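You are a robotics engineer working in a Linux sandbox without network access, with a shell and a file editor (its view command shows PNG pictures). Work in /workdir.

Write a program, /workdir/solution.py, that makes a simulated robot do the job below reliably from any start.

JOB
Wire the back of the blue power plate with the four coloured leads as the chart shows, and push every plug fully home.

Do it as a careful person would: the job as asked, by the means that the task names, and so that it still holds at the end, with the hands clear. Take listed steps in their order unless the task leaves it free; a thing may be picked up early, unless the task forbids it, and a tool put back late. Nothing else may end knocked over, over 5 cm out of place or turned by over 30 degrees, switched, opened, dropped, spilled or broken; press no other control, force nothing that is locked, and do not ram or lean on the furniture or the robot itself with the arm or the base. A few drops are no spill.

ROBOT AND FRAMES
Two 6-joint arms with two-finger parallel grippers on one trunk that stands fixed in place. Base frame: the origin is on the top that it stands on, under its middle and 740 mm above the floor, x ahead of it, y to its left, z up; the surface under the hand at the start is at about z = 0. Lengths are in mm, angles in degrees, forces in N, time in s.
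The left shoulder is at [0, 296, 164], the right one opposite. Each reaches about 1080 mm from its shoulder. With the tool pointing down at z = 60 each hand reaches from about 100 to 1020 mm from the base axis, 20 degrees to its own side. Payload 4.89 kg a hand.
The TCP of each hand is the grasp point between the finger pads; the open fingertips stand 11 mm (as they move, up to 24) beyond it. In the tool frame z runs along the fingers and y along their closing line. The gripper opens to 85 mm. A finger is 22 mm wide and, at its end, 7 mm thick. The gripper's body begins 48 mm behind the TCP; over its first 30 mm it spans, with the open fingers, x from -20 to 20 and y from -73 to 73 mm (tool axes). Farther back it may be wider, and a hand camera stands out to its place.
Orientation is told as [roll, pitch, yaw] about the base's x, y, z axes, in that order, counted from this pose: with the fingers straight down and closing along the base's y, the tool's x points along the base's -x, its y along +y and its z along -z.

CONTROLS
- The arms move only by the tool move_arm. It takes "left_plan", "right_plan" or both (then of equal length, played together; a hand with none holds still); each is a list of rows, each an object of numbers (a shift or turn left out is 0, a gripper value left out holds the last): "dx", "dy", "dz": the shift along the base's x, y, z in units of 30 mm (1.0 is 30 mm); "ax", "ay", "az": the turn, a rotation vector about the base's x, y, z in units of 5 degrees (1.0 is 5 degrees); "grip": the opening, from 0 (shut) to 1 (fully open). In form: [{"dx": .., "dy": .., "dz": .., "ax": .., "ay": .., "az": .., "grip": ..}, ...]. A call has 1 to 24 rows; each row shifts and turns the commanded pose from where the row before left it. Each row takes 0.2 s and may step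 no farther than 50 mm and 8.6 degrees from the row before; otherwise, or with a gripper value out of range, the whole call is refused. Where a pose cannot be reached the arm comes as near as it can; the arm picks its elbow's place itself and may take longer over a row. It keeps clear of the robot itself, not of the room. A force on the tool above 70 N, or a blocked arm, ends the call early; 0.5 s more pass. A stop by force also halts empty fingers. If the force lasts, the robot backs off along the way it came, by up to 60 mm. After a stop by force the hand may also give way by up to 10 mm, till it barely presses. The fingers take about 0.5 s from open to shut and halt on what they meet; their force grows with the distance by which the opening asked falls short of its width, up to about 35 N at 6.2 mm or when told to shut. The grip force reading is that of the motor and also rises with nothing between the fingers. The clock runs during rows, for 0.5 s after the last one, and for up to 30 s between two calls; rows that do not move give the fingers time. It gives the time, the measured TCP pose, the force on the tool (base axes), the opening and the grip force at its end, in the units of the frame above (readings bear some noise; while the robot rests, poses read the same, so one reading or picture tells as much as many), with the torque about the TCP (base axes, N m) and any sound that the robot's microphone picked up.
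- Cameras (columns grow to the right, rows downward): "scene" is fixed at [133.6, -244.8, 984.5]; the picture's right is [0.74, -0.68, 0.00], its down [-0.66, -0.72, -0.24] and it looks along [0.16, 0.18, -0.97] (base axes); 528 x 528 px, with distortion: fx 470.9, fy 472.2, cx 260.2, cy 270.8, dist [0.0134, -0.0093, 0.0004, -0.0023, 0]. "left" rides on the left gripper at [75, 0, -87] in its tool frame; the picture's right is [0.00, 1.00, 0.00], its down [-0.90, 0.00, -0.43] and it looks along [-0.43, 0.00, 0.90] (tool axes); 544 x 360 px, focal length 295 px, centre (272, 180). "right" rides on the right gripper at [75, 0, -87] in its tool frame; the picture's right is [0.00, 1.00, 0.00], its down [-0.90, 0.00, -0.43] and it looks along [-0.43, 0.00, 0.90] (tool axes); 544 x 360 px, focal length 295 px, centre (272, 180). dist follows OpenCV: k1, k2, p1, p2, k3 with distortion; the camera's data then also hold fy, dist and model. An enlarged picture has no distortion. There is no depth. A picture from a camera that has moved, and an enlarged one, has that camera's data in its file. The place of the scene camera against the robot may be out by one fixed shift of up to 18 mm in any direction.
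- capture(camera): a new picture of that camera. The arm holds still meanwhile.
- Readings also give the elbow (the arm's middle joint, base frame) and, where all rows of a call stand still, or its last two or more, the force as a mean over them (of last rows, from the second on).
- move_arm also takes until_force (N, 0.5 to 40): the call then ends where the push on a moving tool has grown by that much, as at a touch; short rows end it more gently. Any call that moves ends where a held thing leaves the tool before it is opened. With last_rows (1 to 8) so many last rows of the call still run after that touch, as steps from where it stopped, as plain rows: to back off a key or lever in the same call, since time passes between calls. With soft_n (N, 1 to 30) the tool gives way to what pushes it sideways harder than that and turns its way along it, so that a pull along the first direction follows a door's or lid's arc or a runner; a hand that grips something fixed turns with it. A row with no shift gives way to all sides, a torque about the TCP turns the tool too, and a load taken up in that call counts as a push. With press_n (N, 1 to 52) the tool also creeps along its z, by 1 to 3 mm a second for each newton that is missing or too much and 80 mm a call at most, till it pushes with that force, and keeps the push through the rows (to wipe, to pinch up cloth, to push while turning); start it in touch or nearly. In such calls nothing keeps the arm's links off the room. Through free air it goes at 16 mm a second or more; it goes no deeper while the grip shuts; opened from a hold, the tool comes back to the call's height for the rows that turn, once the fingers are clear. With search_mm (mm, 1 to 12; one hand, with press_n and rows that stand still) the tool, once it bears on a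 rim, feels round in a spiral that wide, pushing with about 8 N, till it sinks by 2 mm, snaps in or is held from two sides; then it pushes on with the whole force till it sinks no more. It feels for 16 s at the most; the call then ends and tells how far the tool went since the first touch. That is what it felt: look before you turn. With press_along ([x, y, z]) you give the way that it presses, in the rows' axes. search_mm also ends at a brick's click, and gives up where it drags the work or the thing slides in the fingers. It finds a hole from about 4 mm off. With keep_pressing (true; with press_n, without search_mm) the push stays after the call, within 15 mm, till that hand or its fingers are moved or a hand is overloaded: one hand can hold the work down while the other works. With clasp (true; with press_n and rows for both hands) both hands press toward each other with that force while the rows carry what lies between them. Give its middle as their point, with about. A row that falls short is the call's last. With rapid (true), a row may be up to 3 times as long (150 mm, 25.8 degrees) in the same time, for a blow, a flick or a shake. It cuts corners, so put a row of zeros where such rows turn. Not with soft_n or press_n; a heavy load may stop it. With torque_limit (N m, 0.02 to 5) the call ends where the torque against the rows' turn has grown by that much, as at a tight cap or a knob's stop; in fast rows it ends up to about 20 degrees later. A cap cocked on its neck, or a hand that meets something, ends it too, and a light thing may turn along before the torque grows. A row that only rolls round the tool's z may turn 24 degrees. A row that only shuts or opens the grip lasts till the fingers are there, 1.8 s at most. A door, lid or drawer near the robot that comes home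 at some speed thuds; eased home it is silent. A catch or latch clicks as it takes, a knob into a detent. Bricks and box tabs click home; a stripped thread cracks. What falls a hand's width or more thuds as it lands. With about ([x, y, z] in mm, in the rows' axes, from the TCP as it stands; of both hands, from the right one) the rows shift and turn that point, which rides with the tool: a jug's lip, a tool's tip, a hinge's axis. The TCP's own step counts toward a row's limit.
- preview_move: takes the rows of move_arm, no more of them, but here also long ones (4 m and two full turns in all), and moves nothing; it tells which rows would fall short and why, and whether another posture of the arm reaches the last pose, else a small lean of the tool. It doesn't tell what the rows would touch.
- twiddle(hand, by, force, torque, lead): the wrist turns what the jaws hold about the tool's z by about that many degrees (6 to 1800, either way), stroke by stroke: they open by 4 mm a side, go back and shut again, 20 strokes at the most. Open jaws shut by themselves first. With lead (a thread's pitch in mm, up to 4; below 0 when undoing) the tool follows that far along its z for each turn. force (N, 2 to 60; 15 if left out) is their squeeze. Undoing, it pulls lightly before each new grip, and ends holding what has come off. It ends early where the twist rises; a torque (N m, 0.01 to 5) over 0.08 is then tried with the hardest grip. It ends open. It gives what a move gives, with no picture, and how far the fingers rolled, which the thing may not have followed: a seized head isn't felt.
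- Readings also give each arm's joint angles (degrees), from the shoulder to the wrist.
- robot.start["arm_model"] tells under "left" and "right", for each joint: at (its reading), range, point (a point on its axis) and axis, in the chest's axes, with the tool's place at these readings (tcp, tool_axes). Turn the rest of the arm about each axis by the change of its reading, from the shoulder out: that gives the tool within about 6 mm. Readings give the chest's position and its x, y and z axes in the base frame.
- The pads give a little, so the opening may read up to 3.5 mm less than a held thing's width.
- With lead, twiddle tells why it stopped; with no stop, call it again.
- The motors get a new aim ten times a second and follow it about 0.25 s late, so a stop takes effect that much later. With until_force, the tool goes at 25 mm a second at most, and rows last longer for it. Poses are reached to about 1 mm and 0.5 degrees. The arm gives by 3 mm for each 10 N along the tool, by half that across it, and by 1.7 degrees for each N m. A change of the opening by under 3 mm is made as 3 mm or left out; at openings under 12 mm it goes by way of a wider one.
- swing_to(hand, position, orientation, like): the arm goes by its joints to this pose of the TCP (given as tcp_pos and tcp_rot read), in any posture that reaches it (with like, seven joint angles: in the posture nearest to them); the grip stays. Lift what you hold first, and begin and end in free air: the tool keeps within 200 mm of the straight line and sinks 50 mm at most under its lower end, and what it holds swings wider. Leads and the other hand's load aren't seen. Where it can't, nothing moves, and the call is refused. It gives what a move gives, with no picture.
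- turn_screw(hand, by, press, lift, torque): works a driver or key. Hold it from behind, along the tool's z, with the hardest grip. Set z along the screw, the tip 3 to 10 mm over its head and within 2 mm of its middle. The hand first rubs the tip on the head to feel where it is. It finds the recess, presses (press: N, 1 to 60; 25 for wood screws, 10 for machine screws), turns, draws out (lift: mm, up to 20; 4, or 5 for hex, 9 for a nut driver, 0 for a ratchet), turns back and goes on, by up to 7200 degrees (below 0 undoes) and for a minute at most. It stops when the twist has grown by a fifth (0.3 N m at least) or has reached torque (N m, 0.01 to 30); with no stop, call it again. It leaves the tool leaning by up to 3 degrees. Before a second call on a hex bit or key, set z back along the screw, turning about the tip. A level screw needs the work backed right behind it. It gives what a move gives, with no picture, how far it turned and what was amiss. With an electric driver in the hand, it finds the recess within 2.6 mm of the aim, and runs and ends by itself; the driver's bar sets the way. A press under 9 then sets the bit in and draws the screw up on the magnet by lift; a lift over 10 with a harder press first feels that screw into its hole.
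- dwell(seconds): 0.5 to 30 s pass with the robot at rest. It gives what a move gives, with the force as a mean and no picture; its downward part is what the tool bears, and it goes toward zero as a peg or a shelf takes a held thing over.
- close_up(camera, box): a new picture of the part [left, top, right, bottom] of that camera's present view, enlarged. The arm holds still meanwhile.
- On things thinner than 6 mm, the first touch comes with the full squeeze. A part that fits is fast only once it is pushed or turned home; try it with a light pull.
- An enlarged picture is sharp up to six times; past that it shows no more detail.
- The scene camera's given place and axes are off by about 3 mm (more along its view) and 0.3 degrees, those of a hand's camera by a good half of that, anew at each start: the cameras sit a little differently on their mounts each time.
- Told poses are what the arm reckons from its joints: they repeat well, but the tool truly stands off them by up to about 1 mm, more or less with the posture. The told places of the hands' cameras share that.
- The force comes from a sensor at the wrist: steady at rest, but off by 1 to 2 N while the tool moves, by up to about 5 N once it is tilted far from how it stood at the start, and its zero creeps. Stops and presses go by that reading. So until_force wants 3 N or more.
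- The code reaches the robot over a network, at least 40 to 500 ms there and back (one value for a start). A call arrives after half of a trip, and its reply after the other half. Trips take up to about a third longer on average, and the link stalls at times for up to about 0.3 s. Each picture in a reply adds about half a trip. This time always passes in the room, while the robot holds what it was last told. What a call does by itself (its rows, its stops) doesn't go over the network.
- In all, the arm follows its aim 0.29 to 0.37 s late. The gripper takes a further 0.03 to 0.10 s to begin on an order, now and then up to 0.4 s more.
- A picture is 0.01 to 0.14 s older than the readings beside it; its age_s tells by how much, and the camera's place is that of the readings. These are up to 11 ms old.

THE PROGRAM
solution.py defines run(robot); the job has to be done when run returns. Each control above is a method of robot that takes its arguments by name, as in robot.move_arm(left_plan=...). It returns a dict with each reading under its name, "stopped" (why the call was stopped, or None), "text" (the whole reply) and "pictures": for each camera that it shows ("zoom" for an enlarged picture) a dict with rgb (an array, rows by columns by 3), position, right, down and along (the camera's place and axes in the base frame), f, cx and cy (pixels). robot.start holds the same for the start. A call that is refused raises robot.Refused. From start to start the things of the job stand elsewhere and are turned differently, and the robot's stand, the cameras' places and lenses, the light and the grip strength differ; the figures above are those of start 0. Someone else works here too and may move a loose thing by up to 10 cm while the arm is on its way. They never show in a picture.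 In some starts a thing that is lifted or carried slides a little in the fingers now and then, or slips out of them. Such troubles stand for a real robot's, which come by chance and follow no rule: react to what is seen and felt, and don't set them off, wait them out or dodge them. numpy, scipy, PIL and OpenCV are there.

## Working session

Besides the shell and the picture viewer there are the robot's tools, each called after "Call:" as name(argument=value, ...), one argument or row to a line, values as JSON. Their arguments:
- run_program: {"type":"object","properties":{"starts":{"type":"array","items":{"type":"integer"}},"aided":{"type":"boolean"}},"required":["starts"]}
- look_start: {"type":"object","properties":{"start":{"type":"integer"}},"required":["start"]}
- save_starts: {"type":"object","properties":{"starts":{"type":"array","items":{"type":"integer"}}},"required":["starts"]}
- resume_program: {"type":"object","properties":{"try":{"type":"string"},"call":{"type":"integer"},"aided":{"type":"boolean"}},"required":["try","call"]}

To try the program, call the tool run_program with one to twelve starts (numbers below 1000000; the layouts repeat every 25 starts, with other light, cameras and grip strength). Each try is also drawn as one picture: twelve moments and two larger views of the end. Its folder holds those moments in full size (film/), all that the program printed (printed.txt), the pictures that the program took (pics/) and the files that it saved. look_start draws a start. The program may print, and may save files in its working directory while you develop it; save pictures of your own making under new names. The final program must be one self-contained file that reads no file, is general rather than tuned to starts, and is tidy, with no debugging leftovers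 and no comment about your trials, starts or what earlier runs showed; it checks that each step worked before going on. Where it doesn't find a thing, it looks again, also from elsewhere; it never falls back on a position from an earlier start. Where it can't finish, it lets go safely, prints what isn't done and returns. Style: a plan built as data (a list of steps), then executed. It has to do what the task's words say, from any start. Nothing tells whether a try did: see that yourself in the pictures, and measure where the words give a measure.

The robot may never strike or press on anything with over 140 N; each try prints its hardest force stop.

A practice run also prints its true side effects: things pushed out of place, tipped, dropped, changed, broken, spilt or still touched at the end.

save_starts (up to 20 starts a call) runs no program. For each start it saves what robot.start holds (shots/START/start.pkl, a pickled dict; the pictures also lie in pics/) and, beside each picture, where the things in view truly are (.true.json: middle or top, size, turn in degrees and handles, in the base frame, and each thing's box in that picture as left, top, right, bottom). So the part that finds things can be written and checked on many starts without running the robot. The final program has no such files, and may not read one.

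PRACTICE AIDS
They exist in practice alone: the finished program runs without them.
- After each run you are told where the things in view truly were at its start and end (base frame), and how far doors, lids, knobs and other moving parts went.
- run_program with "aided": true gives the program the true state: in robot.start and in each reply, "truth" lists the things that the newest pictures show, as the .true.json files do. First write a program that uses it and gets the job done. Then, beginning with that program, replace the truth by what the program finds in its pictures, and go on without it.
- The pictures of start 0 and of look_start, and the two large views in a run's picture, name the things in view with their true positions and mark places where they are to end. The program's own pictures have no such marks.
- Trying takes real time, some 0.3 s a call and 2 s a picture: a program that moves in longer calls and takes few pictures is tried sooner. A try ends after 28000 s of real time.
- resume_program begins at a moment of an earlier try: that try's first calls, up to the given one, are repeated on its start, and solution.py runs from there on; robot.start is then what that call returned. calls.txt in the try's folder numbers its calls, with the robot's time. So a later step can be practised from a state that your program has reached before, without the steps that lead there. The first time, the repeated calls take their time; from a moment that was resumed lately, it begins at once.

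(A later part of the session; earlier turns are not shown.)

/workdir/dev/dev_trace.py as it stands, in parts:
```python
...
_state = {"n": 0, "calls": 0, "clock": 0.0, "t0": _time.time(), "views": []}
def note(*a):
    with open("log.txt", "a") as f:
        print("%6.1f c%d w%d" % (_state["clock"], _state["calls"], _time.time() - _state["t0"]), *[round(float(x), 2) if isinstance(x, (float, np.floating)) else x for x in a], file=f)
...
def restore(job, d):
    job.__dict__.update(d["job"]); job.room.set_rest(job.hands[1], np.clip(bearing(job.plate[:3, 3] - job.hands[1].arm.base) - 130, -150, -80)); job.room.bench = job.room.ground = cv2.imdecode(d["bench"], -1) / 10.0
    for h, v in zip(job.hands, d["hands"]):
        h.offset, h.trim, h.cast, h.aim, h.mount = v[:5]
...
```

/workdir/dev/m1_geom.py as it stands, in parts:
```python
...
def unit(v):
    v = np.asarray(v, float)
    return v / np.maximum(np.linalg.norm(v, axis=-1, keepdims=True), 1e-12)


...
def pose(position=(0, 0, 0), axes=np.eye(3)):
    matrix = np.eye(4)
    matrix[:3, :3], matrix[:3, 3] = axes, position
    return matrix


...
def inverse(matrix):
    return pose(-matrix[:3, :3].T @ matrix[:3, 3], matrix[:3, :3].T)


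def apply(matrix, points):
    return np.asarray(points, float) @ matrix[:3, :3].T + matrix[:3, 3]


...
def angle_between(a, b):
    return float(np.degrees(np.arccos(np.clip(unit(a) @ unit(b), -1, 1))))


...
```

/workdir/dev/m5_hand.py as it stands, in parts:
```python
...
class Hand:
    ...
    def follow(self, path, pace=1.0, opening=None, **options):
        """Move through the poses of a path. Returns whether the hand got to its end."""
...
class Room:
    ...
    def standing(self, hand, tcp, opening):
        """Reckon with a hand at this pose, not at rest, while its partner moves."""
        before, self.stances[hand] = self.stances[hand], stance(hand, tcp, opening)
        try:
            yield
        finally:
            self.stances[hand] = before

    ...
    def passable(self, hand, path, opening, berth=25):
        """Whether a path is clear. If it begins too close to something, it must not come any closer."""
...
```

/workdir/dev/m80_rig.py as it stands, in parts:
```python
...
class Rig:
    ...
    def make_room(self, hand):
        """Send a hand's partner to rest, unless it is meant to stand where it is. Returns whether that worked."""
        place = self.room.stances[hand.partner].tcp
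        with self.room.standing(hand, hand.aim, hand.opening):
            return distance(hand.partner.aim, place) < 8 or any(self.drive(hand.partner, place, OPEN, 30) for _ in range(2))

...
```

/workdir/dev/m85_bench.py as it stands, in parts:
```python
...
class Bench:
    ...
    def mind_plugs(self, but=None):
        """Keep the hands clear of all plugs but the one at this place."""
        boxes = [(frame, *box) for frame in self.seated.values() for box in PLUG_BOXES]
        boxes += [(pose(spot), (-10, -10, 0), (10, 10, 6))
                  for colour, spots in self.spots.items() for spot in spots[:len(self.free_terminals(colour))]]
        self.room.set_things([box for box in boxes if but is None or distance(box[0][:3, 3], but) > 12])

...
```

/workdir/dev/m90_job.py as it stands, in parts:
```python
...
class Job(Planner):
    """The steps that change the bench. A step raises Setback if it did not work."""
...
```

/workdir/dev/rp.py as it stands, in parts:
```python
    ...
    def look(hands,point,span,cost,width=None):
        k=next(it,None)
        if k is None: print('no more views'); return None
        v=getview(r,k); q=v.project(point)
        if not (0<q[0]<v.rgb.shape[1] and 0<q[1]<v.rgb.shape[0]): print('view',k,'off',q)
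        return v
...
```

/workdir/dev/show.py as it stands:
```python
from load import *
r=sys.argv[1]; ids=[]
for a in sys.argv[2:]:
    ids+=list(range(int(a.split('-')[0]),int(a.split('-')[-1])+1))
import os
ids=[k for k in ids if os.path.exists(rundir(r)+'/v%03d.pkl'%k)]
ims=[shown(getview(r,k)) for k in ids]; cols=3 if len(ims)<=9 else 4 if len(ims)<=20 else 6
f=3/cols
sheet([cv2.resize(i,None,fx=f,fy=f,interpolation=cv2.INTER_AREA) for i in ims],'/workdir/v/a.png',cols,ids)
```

View /workdir/v/a.png

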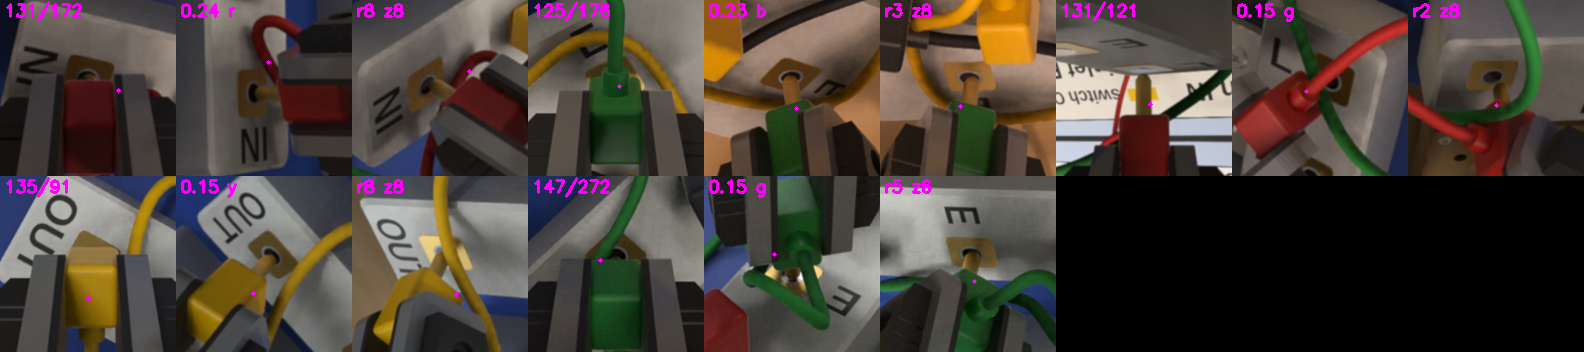

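```bash
cd /workdir/dev; python3 lg.py 022_start141 230 1000 | cut -c1-420; echo; python3 lg.py 021_start116 | grep -A8 "BLACK1" | cut -c1-420 | head -12; sed -n 1,25p m6_plate.py
```

```text
022_start141 ins(1,2,1)S pr0.0  pr0.1  pr-0.2 
c254 BLACK1: ex68:0.63(-46,-108,7) ex71:0.84(-45,-107,6) ex74:0.60(-80,130,6) ex77:0.79(-80,130,6) {L p0.0 [-80 131] PIN22 t1 m2.8 [-50 110] s0} o4.0 <c327 rce': 9 4.0  12 : changed> P(80,130) <c329 rce': 9 4.0  9 : changed> !c330 laid left [-65. 152. 40.] 4.0 !c332 the lead is caught 
c332 BLACK1: ex90:0.73(-83,144,7) ex93:0.32(-118,-13,52)~ ex96:0.48(128,29,22)~ ex99:none ex102:0.32(15,-23,45)~ {R p0.0 [-84 145] PIN22 t6 m2.4 [-50 110] s0} o4.0 <c414 rce': 9 4.0  10 : changed> P(80,130) <c416 rce': 9 4.0  9 : changed> !c417 laid right [-86. 165. 28.] 4.0 !c419 the lead is caught 
c419 BLACK1: ex115:0.72(-88,146,6) ex118:0.28(-108,0,38)~ ex121:0.33(108,-4,34)~ ex124:0.28(136,2,7)~ {R p4.5 [-89 146] PIN22 t3 m2.5 [-50 110] s0} o4.0 <c490 rce': 9 4.0  9 : changed> P(60,130) <c492 rce': 9 4.0  9 : changed> !c493 laid right [-95. 168. 23.] 4.0 !c495 the lead is caught 
c495 BLACK1: ex137:0.70(-95,147,6) ex140:none ex143:0.38(-129,28,17)~ ex146:0.26(-21,-31,58)~ {R p2.4 [-96 147] PIN22 t0 m2.7 [-50 110] s0} o4.0 <c566 rce': 9 4.0  10 : changed> P(60,130) <c568 rce': 9 4.0  9 : changed> !c569 laid right [-106. 167. 24.] 4.0 !c571 the lead is caught 
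c571 BLACK1: ex159:0.66(-98,146,8)~ ex162:0.30(108,8,42)~ ex165:0.35(-118,-20,53)~ ex168:none {L p1.0 [-98 146] PIN23 t13 m3.5 [-50 110] s-30} o4.0 <c645 rce': 9 4.0  10 : changed> P(40,130) <c647 rce': 9 4.0  9 : changed> !c648 laid left [-114. 156. 26.] 4.0 !c650 the lead is caught 
c650 BLACK2: ex181:0.69(-116,137,11)~ ex184:none ex187:0.27(128,-15,25)~ ex190:0.33(29,-22,47) {L p3.2 [-116 137] PIN21 t0 m3.4 [-50 110] s-30} o4.0 <c722 rce': 9 4.0  9 : changed> P(40,130) <c724 rce': 9 4.0  9 : changed> !c725 laid left [-137. 144. 22.] 4.0 !c727 the lead is caught 
c727 BLACK2: ex203:0.64(-131,153,10)~ ex206:0.71(-131,153,11)~ ex209:0.30(-131,-14,22)~ ex212:0.31(-110,-2,39)~ P(0,130) {L p4.9 [-132 153] cord22 t0 LAY} o2.5 P(0,130) <c799 rce': 9 2.5  8 : changed> !c800 laid left [-114. 138. 24.] 2.5 
c802 BLACK2: ex225:0.82(-132,164,8)~ {L p8.8 [-132 164] cord18 t18 m5.9 [-150 0] s60} o1.5 <c847 rce': 9 1.5  6 : changed> P(0,130) <c849 rce': 9 1.5  7 : changed> !c850 laid left [-95. 132. 33.] 1.5 !c852 the lead is caught 
c852 BLACK2: ex238:0.67(-138,160,11)~ ex241:none ex244:none P(20,130) {L p6.6 [-139 161] cord-28 t3 LAY} o1.5 P(20,130) <c915 rce': 9 1.2  8 : changed> !c916 laid left [-124. 135. 24.] 1.2 
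c918 BLACK2: ex257:0.71(-132,160,11)~ {L p6.5 [-132 160] cord12 t17 m2.8 [-50 110] s30} o1.5 <c963 rce': 9 1.5  6 : changed> P(0,130) <c965 rce': 9 1.5  6 : changed> !c967 laid left [-103. 130. 43.] 1.5 !c969 the lead is caught 

c382 BLACK1: ex130:0.81(-46,-108,6) ex133:0.78(-80,130,4) {L p0.3 [-80 131] PIN22 t2 m2.9 [-50 110] s0} o4.0 <c420 rce': 9 4.0  12 : changed> P(80,130) <c422 rce': 9 4.0  2 : changed> !c424 laid left [-51. -39. 88.] 4.0 !c426 the lead is caught 
c426 BLACK1: ex146:0.70(-51,-81,10)~ ex149:0.29(-113,33,43)~ ex152:0.44(-15,28,51)~ ex155:0.45(-12,34,40)~ {R p0.5 [-52 -81] PIN22 t17 m3.8 [-50 55] s-15} o4.0 <c476 rce': 9 4.0  16 : changed> P(80,130) <c478 rce': 9 4.0  8 : changed> !c480 laid right [-53. -85. 149.] 4.0 <c481  18.9 heard: thud> !c482 the lead is caught 
c482 BLACK1: ex168:0.83(-11,-110,9)~ ex171:0.37(-112,29,52)~ ex174:none ex177:none {L p6.1 [-11 -110] cord33 t16 m3.3 [-50 55] s30} o1.9 <c533 rce': 9 1.9  12 : changed> P(80,130) <c535 rce': 9 1.9  9 : changed> !c537 laid left [-15. -108. 105.] 1.9 !c539 the lead is caught 
c539 BLACK1: ex190:0.68(8,-146,6) ex193:0.38(-108,0,38)~ ex196:0.34(-125,15,6)~ {L p7.5 [9 -147] cord-1 t16 m3.2 [-50 55] s15} o1.9 <c583 rce': 9 1.9  11 : changed> P(80,130) !c586 laid left [-140. 130. 40.] 1.9 !c588 the lead is caught 
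c588 BLACK1: ex209:0.82(-126,102,5) ex212:0.76(58,126,11)~ {L p3.8 [-126 103] PIN22 t6 o14 m3.6 [-50 110] s0} o4.0 P(100,-200) s0o12.5 inletN-105 ih217:0.41[-1,0,0,0,0,0] !c648 unwind -90.0 ih221:0.40[-1,0,-1,0,0,0] !c660 sweep 50 0 1 !c671 unwind 90.0 !c683 sweep 50 0 -1 !c693 sweep 50 0 1 ins(0,-0,-1)S pr-0.6 
c711 BLACK2: ex250:0.83(-11,-177,6) {L p7.7 [-11 -177] PIN23 t15 m4.5 [50 -110] s15} o0.0 !c744 the fingers did not close on the cord 
c744 BLACK2: ex263:0.79(-9,-169,6) {L p6.7 [-9 -170] PIN22 t15 o14 m4.4 [50 -110] s15} o4.0 TW107 s15 socketN-120 ih268:0.38[-1,1,-1,0,0,0] !c796 unwind -90.0 ih272:0.35[-1,0,-1,0,0,0] !c807 sweep 50 0 1 ih276:0.39[0,0,0,0,0,0] !c817 unwind 45.0 ih280:0.37[-2,1,-1,0,0,0] !c827 sweep 50 0 -1 ih284:0.35[0,0,0,0,0,0] !c838 sweep 50 -20 1 ins(0,-2,-4)S pr-0.7  pr-0.8  pr-0.6 
c865 RED1: ex301:0.92(-281,-21,5) ex304:0.86(-255,146,5) {R p2.1 [-256 146] PIN22 t2 m3.2 [-100 110] s0} o4.0 bp308:0.86[1,2,0,-2,-1,-1] P(0,130) s0 inletL105 U310/3:[80.00 !c924 sweep 50 0 1 U314/3:[75.00 !c934 sweep 50 0 1 U318/3:[67.00 !c944 sweep 50 0 1 U322/3:[88.00 !c955 sweep 50 0 -1 U326/3:[79.00 !c965 sweep 50 0 1 U330/3:[58.00 ins(-1,-1,1)S pr-0.5 
c983 RED2: ex342:0.89(-38,179,6) {R p4.6 [-39 180] cord35 t14 m4.3 [0 110] s15} o2.4 held346:0.80[4,2,0,21,-133,-2] held349:0.83[2,0,2,-7,65,1] held352:0.82[-1,0,3,5,-111,2] !c1040 laid right [-180. 130. 40.] 2.4 !c1042 the plug cannot be handed over 
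c1042 RED2: ex364:0.84(-213,138,8)~ {R p5.4 [-213 139] cord-31 t12 m5.2 [-100 110] s30} o2.4 held368:0.84[3,-2,0,-4,62,8] s45 switchIN120 U372/3:[292.00 !c1100 unwind -90.0 U376/3:[43.00 !c1111 sweep 50 60 1 U380/3:[35.00 !c1122 sweep 50 0 1 U384/3:[36.00 !c1132 sweep 50 -20 -1 U388/3:[8.00 !c1142 sweep 50 0 1 U392/3:[23.00 ins(-0,1,0)S pr-0.6  pr-0.6  pr-0.5 
c1167 GREEN1: ex404:0.79(46,-157,5) ex407:0.83(-256,-79,5) {L p0.0 [46 -157] PIN22 t0 m3.0 [-50 55] s0} o4.0 P(-120,130) s0 socketE105 !c1227 sweep 50 0 1 !c1238 sweep 50 0 1 !c1248 sweep 50 0 1 !c1258 sweep 16 0 -1 !c1267 sweep 50 40 1 ins(-0,0,1)S pr-0.7 
c1285 GREEN2: ex445:0.85(-151,177,5) {L p0.0 [-151 178] PIN22 t2 m4.7 [-100 110] s0} o4.0 <c1318 rce': 9 0.0  3 : the held thing left the tool> !c1318 laid left [-174. 185. 93.] 0.0 !c1320 the lead slipped out of the fingers 


# ---------------------------------------------------------------- the plate
# The plate's frame lies on the bench under its middle, with x running from the inlet to the socket.

SOCKET_TOP = 50.0
TERMINALS = {name: np.array([x, y, SOCKET_TOP]) for name, (x, y) in {
    "inlet L": (-88, 32), "inlet E": (-88, 0), "inlet N": (-88, -32), "switch IN": (-12, 18), "switch OUT": (-12, -18),
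    "socket E": (72, 18), "socket L": (56, -16), "socket N": (88, -16)}.items()}
HOLES = np.array(list(TERMINALS.values()))
PLATE_BOXES = [((-135, -62, 0), (135, 62, 8)), ((-135, -40, 0), (135, 40, 26)), ((-120, -52, 0), (120, 52, 30)),
               ((-135, -22, 0), (135, 22, 33)), ((-110, -45, 0), (-74, 45, 50)), ((-29, -38, 0), (5, 38, 50)),
               ((39, -37, 0), (105, 37, 50))]


def brass_match(view, frame, radius, step, square):
    """How well each place around a frame's origin matches a terminal's brass collar, and the places' x and y."""
    axis, near = (step * np.arange(-round(r / step), round(r / step) + 1) for r in (radius + 8, 8))
    x, y = np.abs(np.meshgrid(near, near))
    collar = ramp(np.maximum(x, y) if square else np.hypot(x, y) - 0.7, 6.5, 5.5) * ramp(np.hypot(x, y), 2.3, 3.3)
    gold = np.clip(chroma_of(view.rgb)[..., 1], -0.2, 0.9)
    match = cv2.matchTemplate(view.flatten(gold, frame, axis, axis, 0), collar.astype(np.float32), cv2.TM_CCOEFF_NORMED)
    return match, axis[len(near) // 2:-(len(near) // 2)]
```

```bash
cd /workdir/dev; python3 show.py 022_start141 65-68 87-89 112 113; grep "c32[3-9] \|c33[0-2] \|c41[2-6] " ../runs/022_start141/log.txt | cut -c1-200;  grep "c42[0-4] \|c47[6-9] \|c53[3-7] \|c58[3-6] " ../runs/021_start116/log.txt | cut -c1-200; grep -h "plate \[" ../runs/022_start141/log.txt ../runs/021_start116/log.txt
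```

```text
 517.0 c323 w625    view 80 left [444.21  51.26 160.52] [ 0.34 -0.29 -0.89] 783
 517.0 c323 w625 before grip [80] black 0.87 [0.91 0.96 0.71 0.85] d [-0.2  -0.01 -0.25] [-1.41  0.95  0.5 ]
 518.9 c324 w626    mv l 3  [505.5, 0.8, 37.0] [-0.1, -1.2, -40.0] F [-0.4, -0.9, -0.8] [0.12, -0.06, 0.01] o 22.5
 520.4 c325 w627    mv l 3 {'until_force': 7} [504.9, 2.1, 24.8] [-0.1, -1.2, -40.4] F [0.3, 0.5, -1.0] [-0.08, 0.02, 0.01] o 22.5
 521.6 c326 w628    mv l 1  [504.9, 2.1, 24.8] [-0.1, -1.2, -40.4] F [0.2, 0.2, -1.0] [-0.05, 0.03, 0.01] o 4.0
 521.6 c326 w628 pinched [-0.27  0.3   0.22] 4.0
 536.0 c327 w657    mv l 24 {'until_force': 9} [302.2, -12.2, 232.9] [-0.2, 14.2, -5.9] F [1.4, 0.7, -2.8] [-0.12, 0.07, 0.02] o 4.0 stopped in row 12 (left hand): the force on the tool changed by as 
 541.6 c328 w669    mv l 24  [509.1, 0.6, 39.4] [0.1, -1.8, -40.6] F [9.7, -5.5, 24.0] [0.01, 0.13, 0.05] o 4.0
 541.6 c328 w670 park [ 80. 130.   6.]
 552.1 c329 w694    mv l 24 {'until_force': 9} [600.6, 8.2, 207.5] [-0.3, -0.5, -31.1] F [-2.3, 0.0, -3.3] [-0.07, 0.08, 0.02] o 4.0 stopped in row 9 (left hand): the force on the tool changed by as m
 556.3 c330 w703    mv l 17  [509.6, 1.2, 40.4] [0.7, -1.7, -40.7] F [1.2, 0.5, 0.1] [-0.02, 0.11, 0.01] o 4.0
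 556.3 c330 w703 laid left [-65. 152.  40.] 4.0
 557.5 c331 w705    mv l 1  [509.6, 1.3, 40.5] [0.2, -1.9, -40.6] F [0.3, -0.9, -0.3] [0.13, 0.03, 0.01] o 18.8
 559.8 c332 w709    mv l 7  [507.0, 3.0, 141.1] [0.2, -1.9, -40.6] F [0.4, -0.6, -1.5] [0.07, 0.04, 0.01] o 18.8
 559.8 c332 w709 SETBACK the lead is caught
 559.8 c332 w709 STEP connect plug 1 of the black lead
 652.4 c412 w795    mv r 3 {'until_force': 7} [522.7, 22.4, 28.1] [-0.1, -6.0, 7.4] F [-0.5, -0.5, 0.6] [0.08, -0.06, 0.0] o 22.5
 653.6 c413 w797    mv r 1  [522.6, 22.4, 28.1] [-0.1, -6.0, 7.4] F [-0.3, -0.2, 0.4] [0.04, -0.04, 0.01] o 4.0
 653.6 c413 w797 pinched [-0.11  0.11  0.56] 4.0
 664.1 c414 w820    mv r 21 {'until_force': 9} [535.6, 23.9, 259.6] [-0.3, 10.1, -11.3] F [-1.4, -0.8, -2.7] [-0.07, 0.01, 0.05] o 4.0 stopped in row 10 (right hand): the force on the tool changed by 
 668.7 c415 w832    mv r 19  [523.0, 21.9, 30.2] [0.4, -6.5, 7.0] F [1.0, 1.2, 3.3] [0.07, 0.04, 0.0] o 4.0
 668.7 c415 w832 park [ 80. 130.   6.]
 679.7 c416 w857    mv r 24 {'until_force': 9} [536.4, 22.9, 259.9] [0.5, -4.6, 7.0] F [-2.0, -1.3, -3.7] [0.05, 0.05, 0.0] o 4.0 stopped in row 9 (right hand): the force on the tool changed by as muc
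 919.0 c420 w1423    mv l 24 {'until_force': 9} [295.2, -10.6, 236.1] [0.1, 17.2, -3.3] F [2.3, 0.8, -5.2] [-0.09, -0.28, -0.01] o 4.0 stopped in row 12 (left hand): the force on the tool changed by a
 920.8 c421 w1427    mv l 5  [317.9, -9.6, 228.5] [-0.7, 16.4, -7.6] F [-1.4, 0.5, -0.4] [-0.09, -0.19, -0.01] o 4.0
 920.8 c421 w1429 park [ 80. 130.   6.]
 923.3 c422 w1433    mv l 24 {'until_force': 9} [317.9, -8.6, 252.3] [-0.5, 14.9, -10.5] F [2.0, 0.9, -5.7] [-0.14, -0.18, 0.0] o 4.0 stopped in row 2 (left hand): the force on the tool changed by as 
 925.0 c423 w1437    mv l 5  [317.9, -9.0, 228.5] [-0.3, 16.2, -7.2] F [-0.7, 0.2, -0.6] [-0.02, -0.09, -0.02] o 4.0
 931.6 c424 w1449    mv l 7 {'until_force': 5} [317.8, -8.9, 89.2] [-0.3, 16.2, -7.3] F [-0.9, 0.5, -0.6] [-0.08, -0.1, 0.01] o 4.0
 931.6 c424 w1449 laid left [-51. -39.  88.] 4.0
1022.0 c476 w1558    mv r 24 {'until_force': 9} [275.0, -8.2, 242.5] [-0.3, -2.8, 104.1] F [1.7, 0.7, -0.1] [-0.07, 0.13, 0.01] o 4.0 stopped in row 16 (right hand): the force on the tool changed by a
1024.3 c477 w1563    mv r 8  [270.7, -7.9, 223.0] [0.7, -6.0, 116.5] F [0.5, 0.4, 1.5] [-0.07, 0.08, 0.0] o 4.0
1024.3 c477 w1564 park [ 80. 130.   6.]
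1031.9 c478 w1580    mv r 24 {'until_force': 9} [271.5, -7.7, 375.7] [0.4, -4.2, 85.7] F [2.6, 0.0, -3.9] [0.04, 0.06, 0.02] o 4.0 stopped in row 8 (right hand): the force on the tool changed by as mu
1033.6 c479 w1584    mv r 5  [271.1, -8.0, 345.4] [0.3, -4.4, 92.6] F [0.8, 0.7, 0.9] [-0.11, 0.11, 0.01] o 4.0
1132.8 c533 w1721    mv l 22 {'until_force': 9} [248.7, -45.0, 327.4] [-23.0, 7.3, 48.6] F [0.7, -0.1, -6.6] [0.02, -0.1, 0.08] o 1.9 stopped in row 12 (left hand): the force on the tool changed by as
1134.5 c534 w1724    mv l 5  [247.6, -43.8, 301.2] [-21.7, 6.9, 48.8] F [-0.8, -0.9, 0.0] [0.1, -0.15, 0.09] o 1.9
1134.5 c534 w1725 park [ 80. 130.   6.]
1141.6 c535 w1742    mv l 24 {'until_force': 9} [247.9, -44.0, 329.0] [-15.7, 4.9, 11.7] F [0.5, 0.5, -6.6] [0.03, -0.12, 0.04] o 1.9 stopped in row 9 (left hand): the force on the tool changed by as 
1143.3 c536 w1745    mv l 5  [247.7, -44.3, 301.4] [-16.7, 5.6, 19.8] F [-1.2, -0.2, 0.0] [0.02, -0.19, 0.07] o 1.9
1152.0 c537 w1764    mv l 10 {'until_force': 5} [247.4, -43.8, 106.3] [-16.7, 5.6, 19.8] F [-0.6, 0.2, -0.1] [-0.04, -0.11, 0.04] o 1.9
1152.0 c537 w1764 laid left [ -15. -108.  105.] 1.9
1234.9 c583 w1868    mv l 22 {'until_force': 9} [209.9, -70.1, 295.5] [5.9, -7.6, -13.6] F [1.5, 0.4, -5.6] [0.11, -0.02, 0.03] o 1.9 stopped in row 11 (left hand): the force on the tool changed by as
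1236.6 c584 w1872    mv l 5  [208.3, -71.9, 265.9] [7.4, -4.9, -12.3] F [-0.5, -0.5, -0.2] [0.03, -0.09, 0.0] o 1.9
1236.6 c584 w1873 park [ 80. 130.   6.]
1256.0 c585 w1906    mv l 24 {'until_force': 9} [445.6, -133.2, 438.4] [0.2, -0.7, 112.2] F [-0.5, 0.3, -0.5] [-0.07, -0.1, -0.02] o 1.9
1277.8 c586 w1939    mv l 18 {'until_force': 9} [487.8, 77.5, 41.7] [-0.4, -0.4, 122.9] F [-0.8, 0.2, 0.4] [-0.02, -0.15, 0.0] o 1.9
1277.8 c586 w1939 laid left [-140.  130.   40.] 1.9
  49.8 c36 w42 hand left plate [356.23 -61.52  -0.04] -91.07 offset [0. 0. 0.] cast [0.15 0.14]
  76.7 c51 w62 hand right plate [356.3  -61.51  -0.02] -90.98 offset [-0.07 -0.04 -0.02] cast [0.1  0.12]
  25.3 c13 w18 hand left plate [356.39 -60.67  -0.25] -91.0 offset [0. 0. 0.] cast [ 0.01 -0.01]
  48.4 c23 w35 hand right plate [356.5  -61.84   0.24] -90.99 offset [-0.11  1.11 -0.49] cast [-0.03 -0.02]
```

View /workdir/v/a.png

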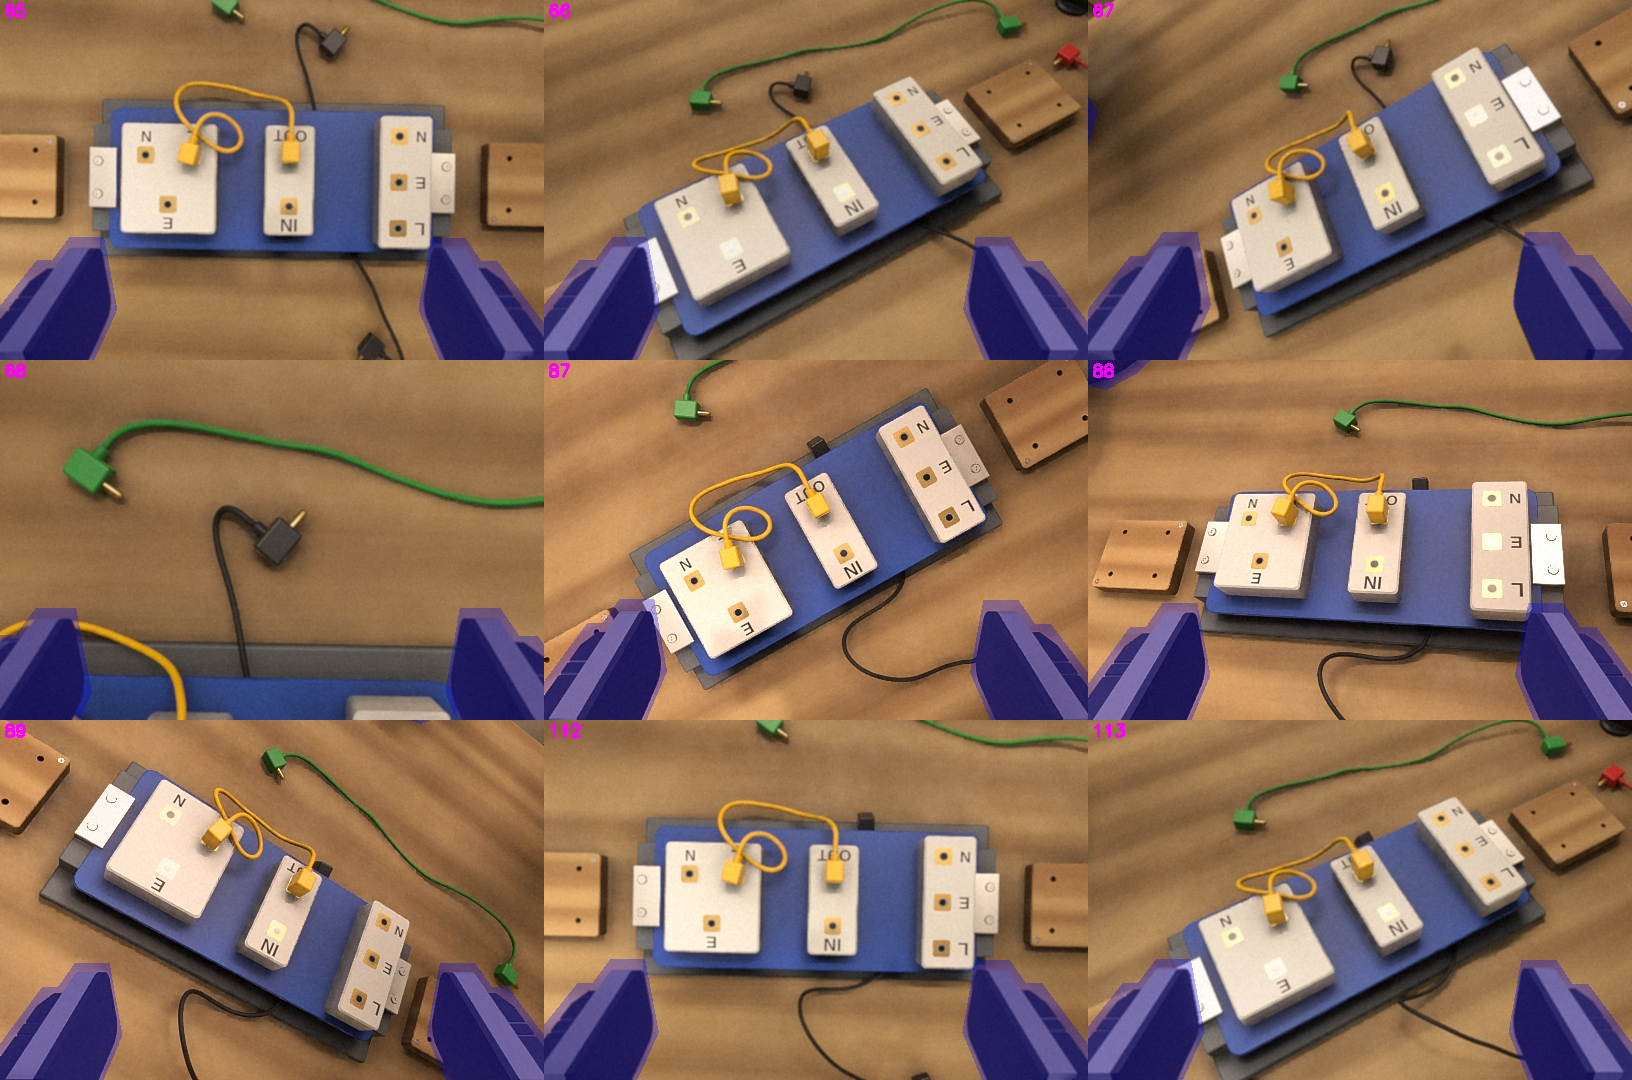

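```bash
cd /workdir/dev; cat build.py; cat x2.py | head -30; sed -n 322,330p ../runs/022_start141/calls.txt | cut -c1-200
```

```text
import glob,sys,re
src=''.join(open(f).read() for f in sorted(glob.glob('/workdir/dev/m[0-9]*_*.py')))
args=sys.argv[1:]
if 'final' in args:
    src=''.join(l for l in src.splitlines(True) if not l.rstrip().endswith('#D'))
    src=re.sub(r'\n{4,}','\n\n\n',src)
else:
    for a in args:
        if a.endswith('.py'): src+=open(a).read()
    src+=open('/workdir/dev/dev_trace.py').read()
    for a in args:
        if ':' in a:
            import base64; r,c=a.split(':')
            src+='import base64 as _b\n_state["resume"]=_pickle.loads(_b.b64decode(%r)); _state["calls"]=%s\n'%(base64.b64encode(open('/workdir/runs/%s/state%s.pkl'%(r,c),'rb').read()),c)
compile(src,'solution.py','exec')
open('/workdir/solution.py','w').write(src); print(len(src.splitlines()),'lines')

def run(robot):
    job = Job(robot); restore(job, _state.pop("resume")); job.mind_plugs()
    for wait in (0.5, 10, 0.5):
        job.push_on("socket N"); robot.dwell(seconds=wait)
    for t, colour in (("socket L", "yellow"), ("socket N", "black")):
        try:
            hand, grip, seat = job.unplug(t)
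            try: job.insert(hand, grip, colour, seat)
            except Setback as e: note(e); hand.press(20, search_mm=5)
            job.seated[t] = seat; job.let_go(hand); job.press_home(t); job.press_home(t)
        except Setback as e: note(e)
    job.inspect_plate()
322 517.2 s preview_move
323 517.4 s close_up
324 518.9 s move_arm
325 520.4 s move_arm
326 521.6 s move_arm
327 536.0 s move_arm
328 541.6 s move_arm
329 552.1 s move_arm
330 556.3 s move_arm
```

```bash
cd /workdir/dev; cat > x2.py <<'E'

def run(robot):
    job = Job(robot); restore(job, _state.pop("resume")); job.spots = {}; job.mind_plugs()
    L, R = job.hands
    for h in job.hands: h.aim = h.tcp
    def peek(p=(-35, -60, 14), w=90):
        with job.room.standing(L, L.aim, 4):
            job.rig.look([R], apply(job.plate, p), 240, lambda ray, yaw: angle_between(ray, job.plate[:3, :3] @ unit(np.array([-0.5, 1, -0.8]))) / 6, w)
        job.rig.make_room(L)
    def pull(p, f):
        tcp = pose(apply(job.plate, p), L.aim[:3, :3])
        ok = job.room.passable(L, [L.aim, tcp], 4)
        r = ok and L.follow([tcp], 0.7, until_force=f)
        note("PULL", p, f, ok, r, apply(inverse(job.plate), L.tcp[:3, 3]).round(), L.opening); return r
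    pull((-66, 140, 50), 9)
    if not pull((250, 130, 50), 9):
        peek()
        for f in (14, 20):
            r = pull((250, 130, 50), f); peek()
            if r: break
    pull((250, 130, 400), 9)
    peek((0, 0, 20), 400)
E
python3 build.py x2.py 022_start141:254
```

```text
2429 lines
```

Call:
resume_program(
  try="022_start141",
  call=326,
)

```text
start 141: the program ran to its end; ended at 553 s after 9 calls; force stops 0; side effects: pw black lead b is still touched; picture: runs/023_start141/film.png
truly, at the start (base frame, mm): red lead middle [426.0, 246.0, 17.0]; red plug middle [509.0, 197.0, 6.0], turned 158.0 degrees; red plug middle [340.0, 215.0, 6.0], turned -170.0 degrees; green lead middle [222.0, 64.0, 5.0]; green plug middle [220.0, -93.0, 6.0], turned 166.0 degrees; green plug middle [284.0, 203.0, 6.0], turned 175.0 degrees; yellow lead middle [426.0, -263.0, 17.0]; yellow plug middle [494.0, -204.0, 6.0], turned -54.0 degrees; yellow plug middle [373.0, -356.0, 6.0], turned -55.0 degrees; black lead middle [370.0, -6.0, 12.0]; black plug middle [245.0, -10.0, 7.0], turned 73.0 degrees; black plug middle [492.0, 14.0, 6.0], turned 63.0 degrees; wiring chart middle [643.0, -174.0, 133.0], turned -92.0 degrees; clamped power plate middle [356.0, -61.0, 25.0], turned -91.0 degrees; light bulb middle [484.0, 312.0, 41.0], turned -91.0 degrees; shade ring middle [383.0, 279.0, 8.0], turned -91.0 degrees
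truly, at the end (base frame, mm): red lead middle [426.0, 246.0, 17.0]; red plug middle [509.0, 197.0, 6.0], turned 158.0 degrees; red plug middle [340.0, 215.0, 6.0], turned -170.0 degrees; green lead middle [222.0, 64.0, 5.0]; green plug middle [220.0, -93.0, 6.0], turned 167.0 degrees; green plug middle [284.0, 203.0, 6.0], turned 175.0 degrees; yellow lead middle [307.0, -93.0, 42.0]; yellow plug middle [338.0, -116.0, 54.0], turned 74.0 degrees; yellow plug middle [338.0, -48.0, 54.0], turned 88.0 degrees; black lead middle [385.0, -175.0, 22.0]; black plug middle [279.0, -63.0, 8.0], turned 85.0 degrees; black plug middle [469.0, -302.0, 32.0], turned 78.0 degrees; wiring chart middle [643.0, -174.0, 133.0], turned -92.0 degrees; clamped power plate middle [356.0, -61.0, 25.0], turned -91.0 degrees
```

```bash
cd /workdir/dev; cut -c1-250 ../runs/023_start141/log.txt; python3 show.py 023_start141 0-4
```

```text
 523.8 c255 w508    mv l 2 {'until_force': 9} [497.5, 1.8, 50.6] [-0.1, -1.2, -40.5] F [0.5, -0.7, -1.3] [0.08, 0.06, 0.0] o 4.0
 523.8 c255 w508 PULL (-66, 140, 50) 9 True True [-66. 140.  51.] 4.0
 537.5 c256 w536    mv l 11 {'until_force': 9} [481.6, -314.1, 50.6] [-0.1, -1.2, -40.5] F [0.1, 0.8, -0.5] [-0.11, 0.01, 0.0] o 4.0
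 537.5 c256 w536 PULL (250, 130, 50) 9 True True [250. 130.  50.] 4.0
 537.5 c256 w536 PULL (250, 130, 400) 9 False False [250. 130.  50.] 4.0
 544.2 c258 w544    mv r 24  [301.6, -93.3, 135.3] [0.0, -16.8, 30.0] F [0.3, -0.3, 0.0] [0.07, 0.01, 0.02] o 85.2
 545.2 c259 w546    mv r 1  [302.3, -93.4, 134.8] [0.0, -16.7, 30.0] F [-0.2, -0.3, 0.2] [0.08, -0.03, 0.0] o 85.2
 545.2 c260 w546    view 0 right [ 216.48 -140.86  198.64] [ 0.58  0.34 -0.74] 295
 551.9 c262 w555    mv r 24  [286.3, -931.1, 424.7] [0.0, 0.1, -29.9] F [0.1, -0.6, 0.5] [0.08, -0.01, -0.01] o 85.2
 552.9 c263 w556    mv r 1  [287.0, -931.1, 424.5] [-0.1, 0.1, -29.8] F [0.1, -0.4, 0.7] [0.04, -0.01, -0.01] o 85.2
 552.9 c263 w556 cpu 1.82
```

View /workdir/v/a.png

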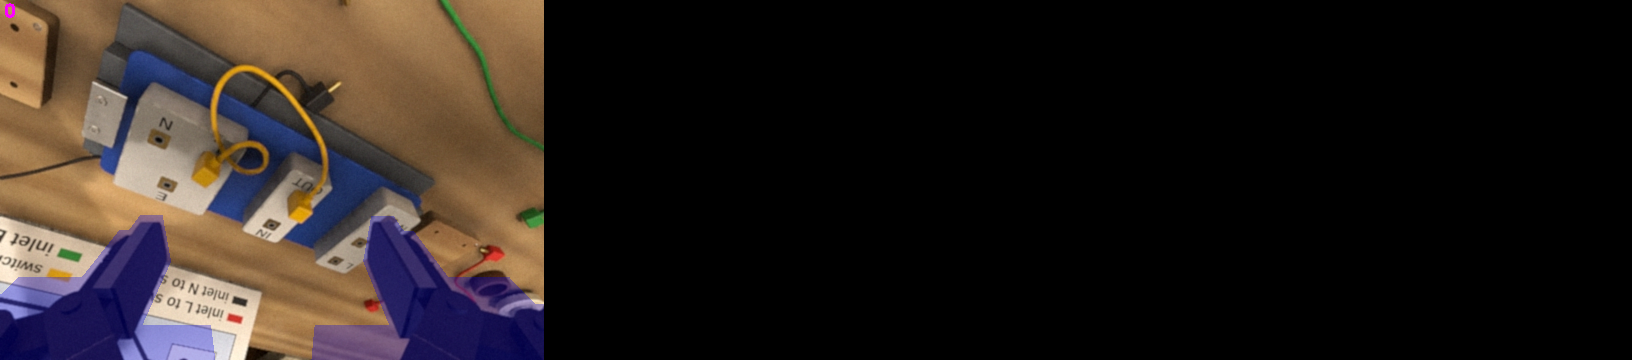

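```bash
cd /workdir/dev; python3 - <<'E'
s=open('x2.py').read()
s=s[:s.index('    pull((-66, 140, 50), 9)')]+'''    pull((-66, 130, 120), 9)
    if not pull((-50, -60, 260), 9):
        pull((-60, 100, 200), 20); peek()
        for p, f in (((150, 130, 120), 12), ((280, 130, 250), 12), ((-60, 110, 150), 12), ((-300, 120, 250), 12), ((-60, 110, 150), 12), ((-60, 110, 400), 18), ((-60, 110, 400), 25)):
            r = pull(p, f)
            if p[2] > 200: peek((0, -60, 14), 160)
    peek((0, 0, 20), 400)
'''
open('x2.py','w').write(s)
E
python3 build.py x2.py 022_start141:254
```

```text
2428 lines
```

Call:
resume_program(
  try="022_start141",
  call=326,
)

```text
start 141: the program ran to its end; ended at 679 s after 43 calls; force stops 0; side effects: pw black lead b is still touched; picture: runs/024_start141/film.png
truly, at the start (base frame, mm): red lead middle [426.0, 246.0, 17.0]; red plug middle [509.0, 197.0, 6.0], turned 158.0 degrees; red plug middle [340.0, 215.0, 6.0], turned -170.0 degrees; green lead middle [222.0, 64.0, 5.0]; green plug middle [220.0, -93.0, 6.0], turned 166.0 degrees; green plug middle [284.0, 203.0, 6.0], turned 175.0 degrees; yellow lead middle [426.0, -263.0, 17.0]; yellow plug middle [494.0, -204.0, 6.0], turned -54.0 degrees; yellow plug middle [373.0, -356.0, 6.0], turned -55.0 degrees; black lead middle [370.0, -6.0, 12.0]; black plug middle [245.0, -10.0, 7.0], turned 73.0 degrees; black plug middle [492.0, 14.0, 6.0], turned 63.0 degrees; wiring chart middle [643.0, -174.0, 133.0], turned -92.0 degrees; clamped power plate middle [356.0, -61.0, 25.0], turned -91.0 degrees; light bulb middle [484.0, 312.0, 41.0], turned -91.0 degrees; shade ring middle [383.0, 279.0, 8.0], turned -91.0 degrees
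truly, at the end (base frame, mm): red lead middle [426.0, 246.0, 17.0]; red plug middle [509.0, 197.0, 6.0], turned 158.0 degrees; red plug middle [340.0, 215.0, 6.0], turned -170.0 degrees; green lead middle [222.0, 64.0, 5.0]; green plug middle [220.0, -93.0, 6.0], turned 167.0 degrees; green plug middle [284.0, 203.0, 6.0], turned 175.0 degrees; yellow lead middle [308.0, -93.0, 42.0]; yellow plug middle [339.0, -117.0, 54.0], turned 74.0 degrees; yellow plug middle [339.0, -49.0, 54.0], turned 87.0 degrees; black lead middle [463.0, 4.0, 202.0]; black plug middle [461.0, 10.0, 28.0], turned 169.0 degrees; black plug middle [455.0, 7.0, 375.0], turned 52.0 degrees; wiring chart middle [643.0, -174.0, 133.0], turned -92.0 degrees; clamped power plate middle [358.0, -62.0, 25.0], turned -92.0 degrees
```

```bash
cd /workdir/dev; grep "PULL\|mv l\|view" ../runs/024_start141/log.txt | cut -c1-200; python3 show.py 024_start141 0-8
```

```text
 526.6 c255 w10    mv l 4 {'until_force': 9} [487.7, 2.3, 120.7] [-0.1, -1.2, -40.4] F [0.2, -0.3, -1.6] [0.01, 0.03, 0.01] o 4.0
 526.6 c255 w10 PULL (-66, 130, 120) 9 True True [-66. 130. 121.] 4.0
 536.8 c256 w31    mv l 9 {'until_force': 9} [308.5, -9.2, 251.6] [-0.1, -1.4, -40.5] F [3.3, -0.4, -5.8] [-0.02, -0.04, -0.02] o 4.0 stopped in row 8 (left hand): the force on the tool changed by as 
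 536.8 c256 w31 PULL (-50, -60, 260) 9 True False [-51. -49. 252.] 4.0
 544.1 c257 w47    mv l 6 {'until_force': 20} [456.8, -3.0, 201.2] [-0.1, -1.2, -40.4] F [0.6, -0.2, -1.1] [0.02, 0.06, -0.01] o 4.0
 544.1 c257 w47 PULL (-60, 100, 200) 20 True True [-60.  99. 201.] 4.0
 551.1 c261 w57    view 0 right [ 155.92 -105.55  191.84] [ 0.58  0.34 -0.74] 963
 568.6 c265 w88    mv l 8 {'until_force': 12} [482.9, -213.6, 121.1] [-0.1, -1.2, -40.4] F [-0.5, 0.2, -1.4] [-0.04, -0.06, 0.01] o 4.0
 568.6 c265 w88 PULL (150, 130, 120) 12 True True [150. 129. 121.] 4.0
 568.6 c265 w88 PULL (280, 130, 250) 12 False False [150. 129. 121.] 4.0
 577.7 c269 w100    view 1 right [ 155.12 -140.45  193.44] [ 0.58  0.34 -0.75] 544
 597.0 c273 w136    mv l 8 {'until_force': 12} [466.9, -4.0, 151.0] [-0.1, -1.2, -40.5] F [0.6, -0.7, -1.4] [0.07, 0.08, 0.02] o 4.0
 597.0 c273 w136 PULL (-60, 110, 150) 12 True True [-59. 110. 151.] 4.0
 608.4 c274 w162    mv l 9 {'until_force': 12} [481.4, 236.7, 250.7] [-0.1, -1.2, -40.5] F [0.0, -0.6, -1.4] [0.06, -0.01, 0.01] o 4.0
 608.4 c274 w162 PULL (-300, 120, 250) 12 True True [-300.  120.  251.] 4.0
 614.1 c277 w169    view 2 right [ 155.62 -140.45  193.45] [ 0.58  0.34 -0.75] 544
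 631.6 c280 w202    mv l 9 {'until_force': 12} [466.8, -3.2, 150.7] [-0.1, -1.2, -40.5] F [0.5, -0.7, -1.3] [0.1, 0.05, 0.01] o 4.0
 631.6 c280 w202 PULL (-60, 110, 150) 12 True True [-60. 109. 151.] 4.0
 642.6 c281 w228    mv l 9 {'until_force': 18} [466.0, -2.3, 395.1] [-0.2, -1.0, -40.4] F [-1.7, 1.0, -14.5] [-0.05, 0.06, 0.01] o 4.0
 642.6 c281 w228 PULL (-60, 110, 400) 18 True True [-61. 109. 395.] 4.0
 648.3 c284 w240    view 3 right [ 155.32 -140.75  193.14] [ 0.58  0.34 -0.74] 544
 655.5 c287 w251    mv l 2 {'until_force': 25} [466.7, -3.5, 400.9] [-0.1, -1.2, -40.4] F [0.7, -0.2, -1.4] [0.01, 0.08, 0.0] o 4.0
 655.5 c287 w251 PULL (-60, 110, 400) 25 True True [-60. 109. 401.] 4.0
 661.3 c290 w257    view 4 right [ 155.42 -140.45  193.24] [ 0.58  0.34 -0.74] 544
 673.3 c295 w270    view 5 right [ 216.22 -140.85  200.14] [ 0.58  0.33 -0.75] 295
```

View /workdir/v/a.png

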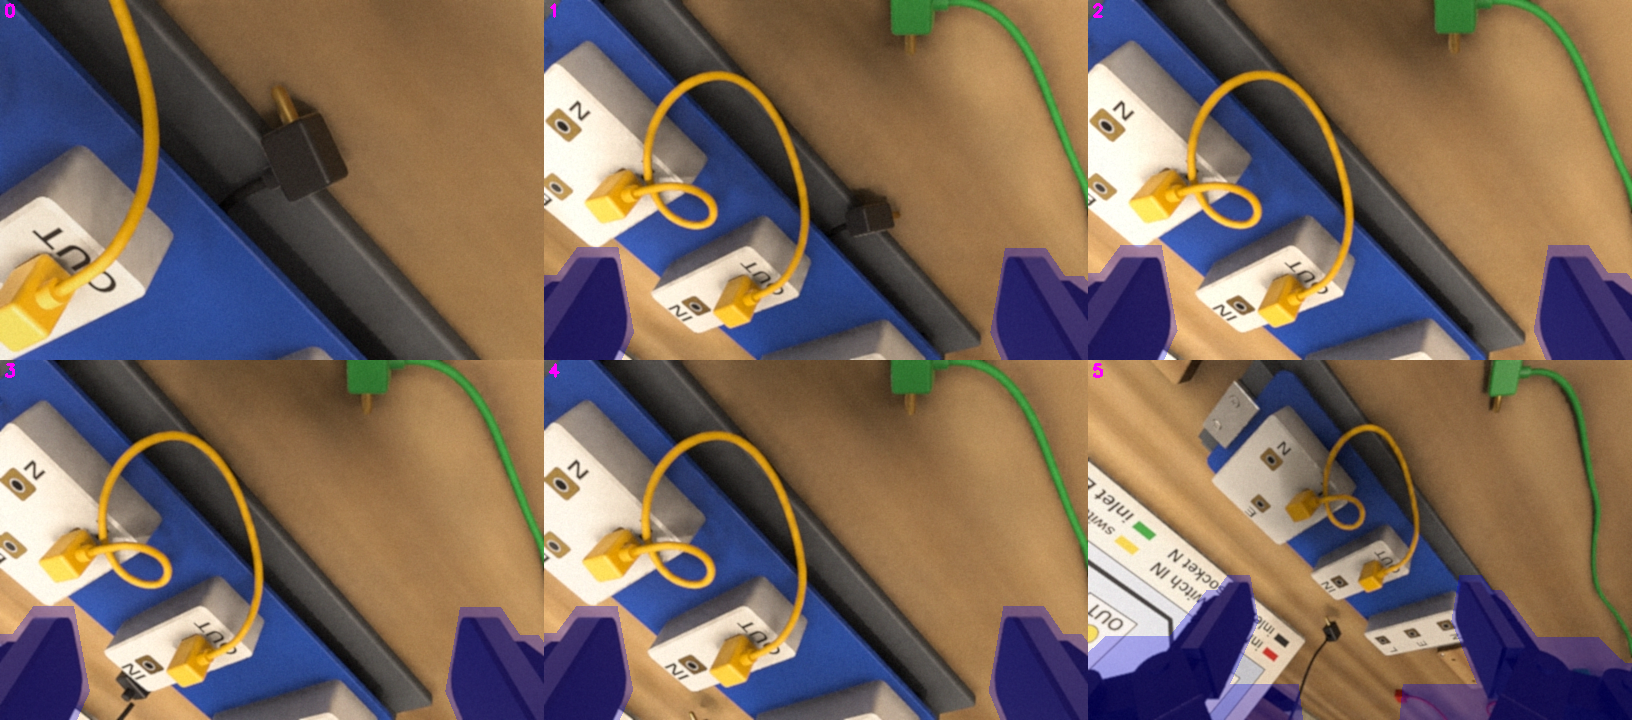

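```bash
cd /workdir/dev; grep -c "not where it was" ../runs/0[12][0-9]*/log.txt | grep -v ":0"; python3 - <<'E'
s=open('x2.py').read()
s=s.replace("L, R = job.hands","R, L = job.hands").replace("[-0.5, 1, -0.8]","[0.7, 1, -0.9]")
s=s[:s.index('    pull((-66, 130, 120), 9)')]+'''    pull((-66, 130, 120), 9)
    peek()
    for p, f in (((-330, 120, 200), 11), ((-60, 110, 120), 12), ((330, 130, 200), 11), ((60, 110, 120), 12)) * 2:
        r = pull(p, f)
        if p[2] < 200: peek((-30, -60, 14), 160)
    pull((60, 110, 450), 11)
    peek((0, 0, 20), 400)
'''
open('x2.py','w').write(s)
E
python3 build.py x2.py 022_start141:332
```

```text
../runs/014_start12/log.txt:1
2428 lines
```

Call:
resume_program(
  try="022_start141",
  call=413,
)

```text
start 141: the program ran to its end; ended at 835 s after 42 calls; force stops 0; side effects: pw black lead b is still touched; picture: runs/025_start141/film.png
truly, at the start (base frame, mm): red lead middle [426.0, 246.0, 17.0]; red plug middle [509.0, 197.0, 6.0], turned 158.0 degrees; red plug middle [340.0, 215.0, 6.0], turned -170.0 degrees; green lead middle [222.0, 64.0, 5.0]; green plug middle [220.0, -93.0, 6.0], turned 166.0 degrees; green plug middle [284.0, 203.0, 6.0], turned 175.0 degrees; yellow lead middle [426.0, -263.0, 17.0]; yellow plug middle [494.0, -204.0, 6.0], turned -54.0 degrees; yellow plug middle [373.0, -356.0, 6.0], turned -55.0 degrees; black lead middle [370.0, -6.0, 12.0]; black plug middle [245.0, -10.0, 7.0], turned 73.0 degrees; black plug middle [492.0, 14.0, 6.0], turned 63.0 degrees; wiring chart middle [643.0, -174.0, 133.0], turned -92.0 degrees; clamped power plate middle [356.0, -61.0, 25.0], turned -91.0 degrees; light bulb middle [484.0, 312.0, 41.0], turned -91.0 degrees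; shade ring middle [383.0, 279.0, 8.0], turned -91.0 degrees
truly, at the end (base frame, mm): red lead middle [426.0, 246.0, 17.0]; red plug middle [509.0, 197.0, 6.0], turned 158.0 degrees; red plug middle [340.0, 215.0, 6.0], turned -170.0 degrees; green lead middle [222.0, 64.0, 5.0]; green plug middle [220.0, -93.0, 6.0], turned 167.0 degrees; green plug middle [284.0, 203.0, 6.0], turned 175.0 degrees; yellow lead middle [307.0, -93.0, 42.0]; yellow plug middle [338.0, -116.0, 54.0], turned 74.0 degrees; yellow plug middle [338.0, -48.0, 54.0], turned 88.0 degrees; black lead middle [426.0, -73.0, 185.0]; black plug middle [451.0, -125.0, 354.0], turned 118.0 degrees; wiring chart middle [643.0, -174.0, 133.0], turned -92.0 degrees; clamped power plate middle [356.0, -61.0, 25.0], turned -91.0 degrees; fuse board leaflet middle [659.0, 673.0, 133.0], turned -91.0 degrees; light bulb middle [484.0, 312.0, 41.0], turned -91.0 degrees; cable bush middle [480.0, 402.0, 11.0], turned -91.0 degrees
```

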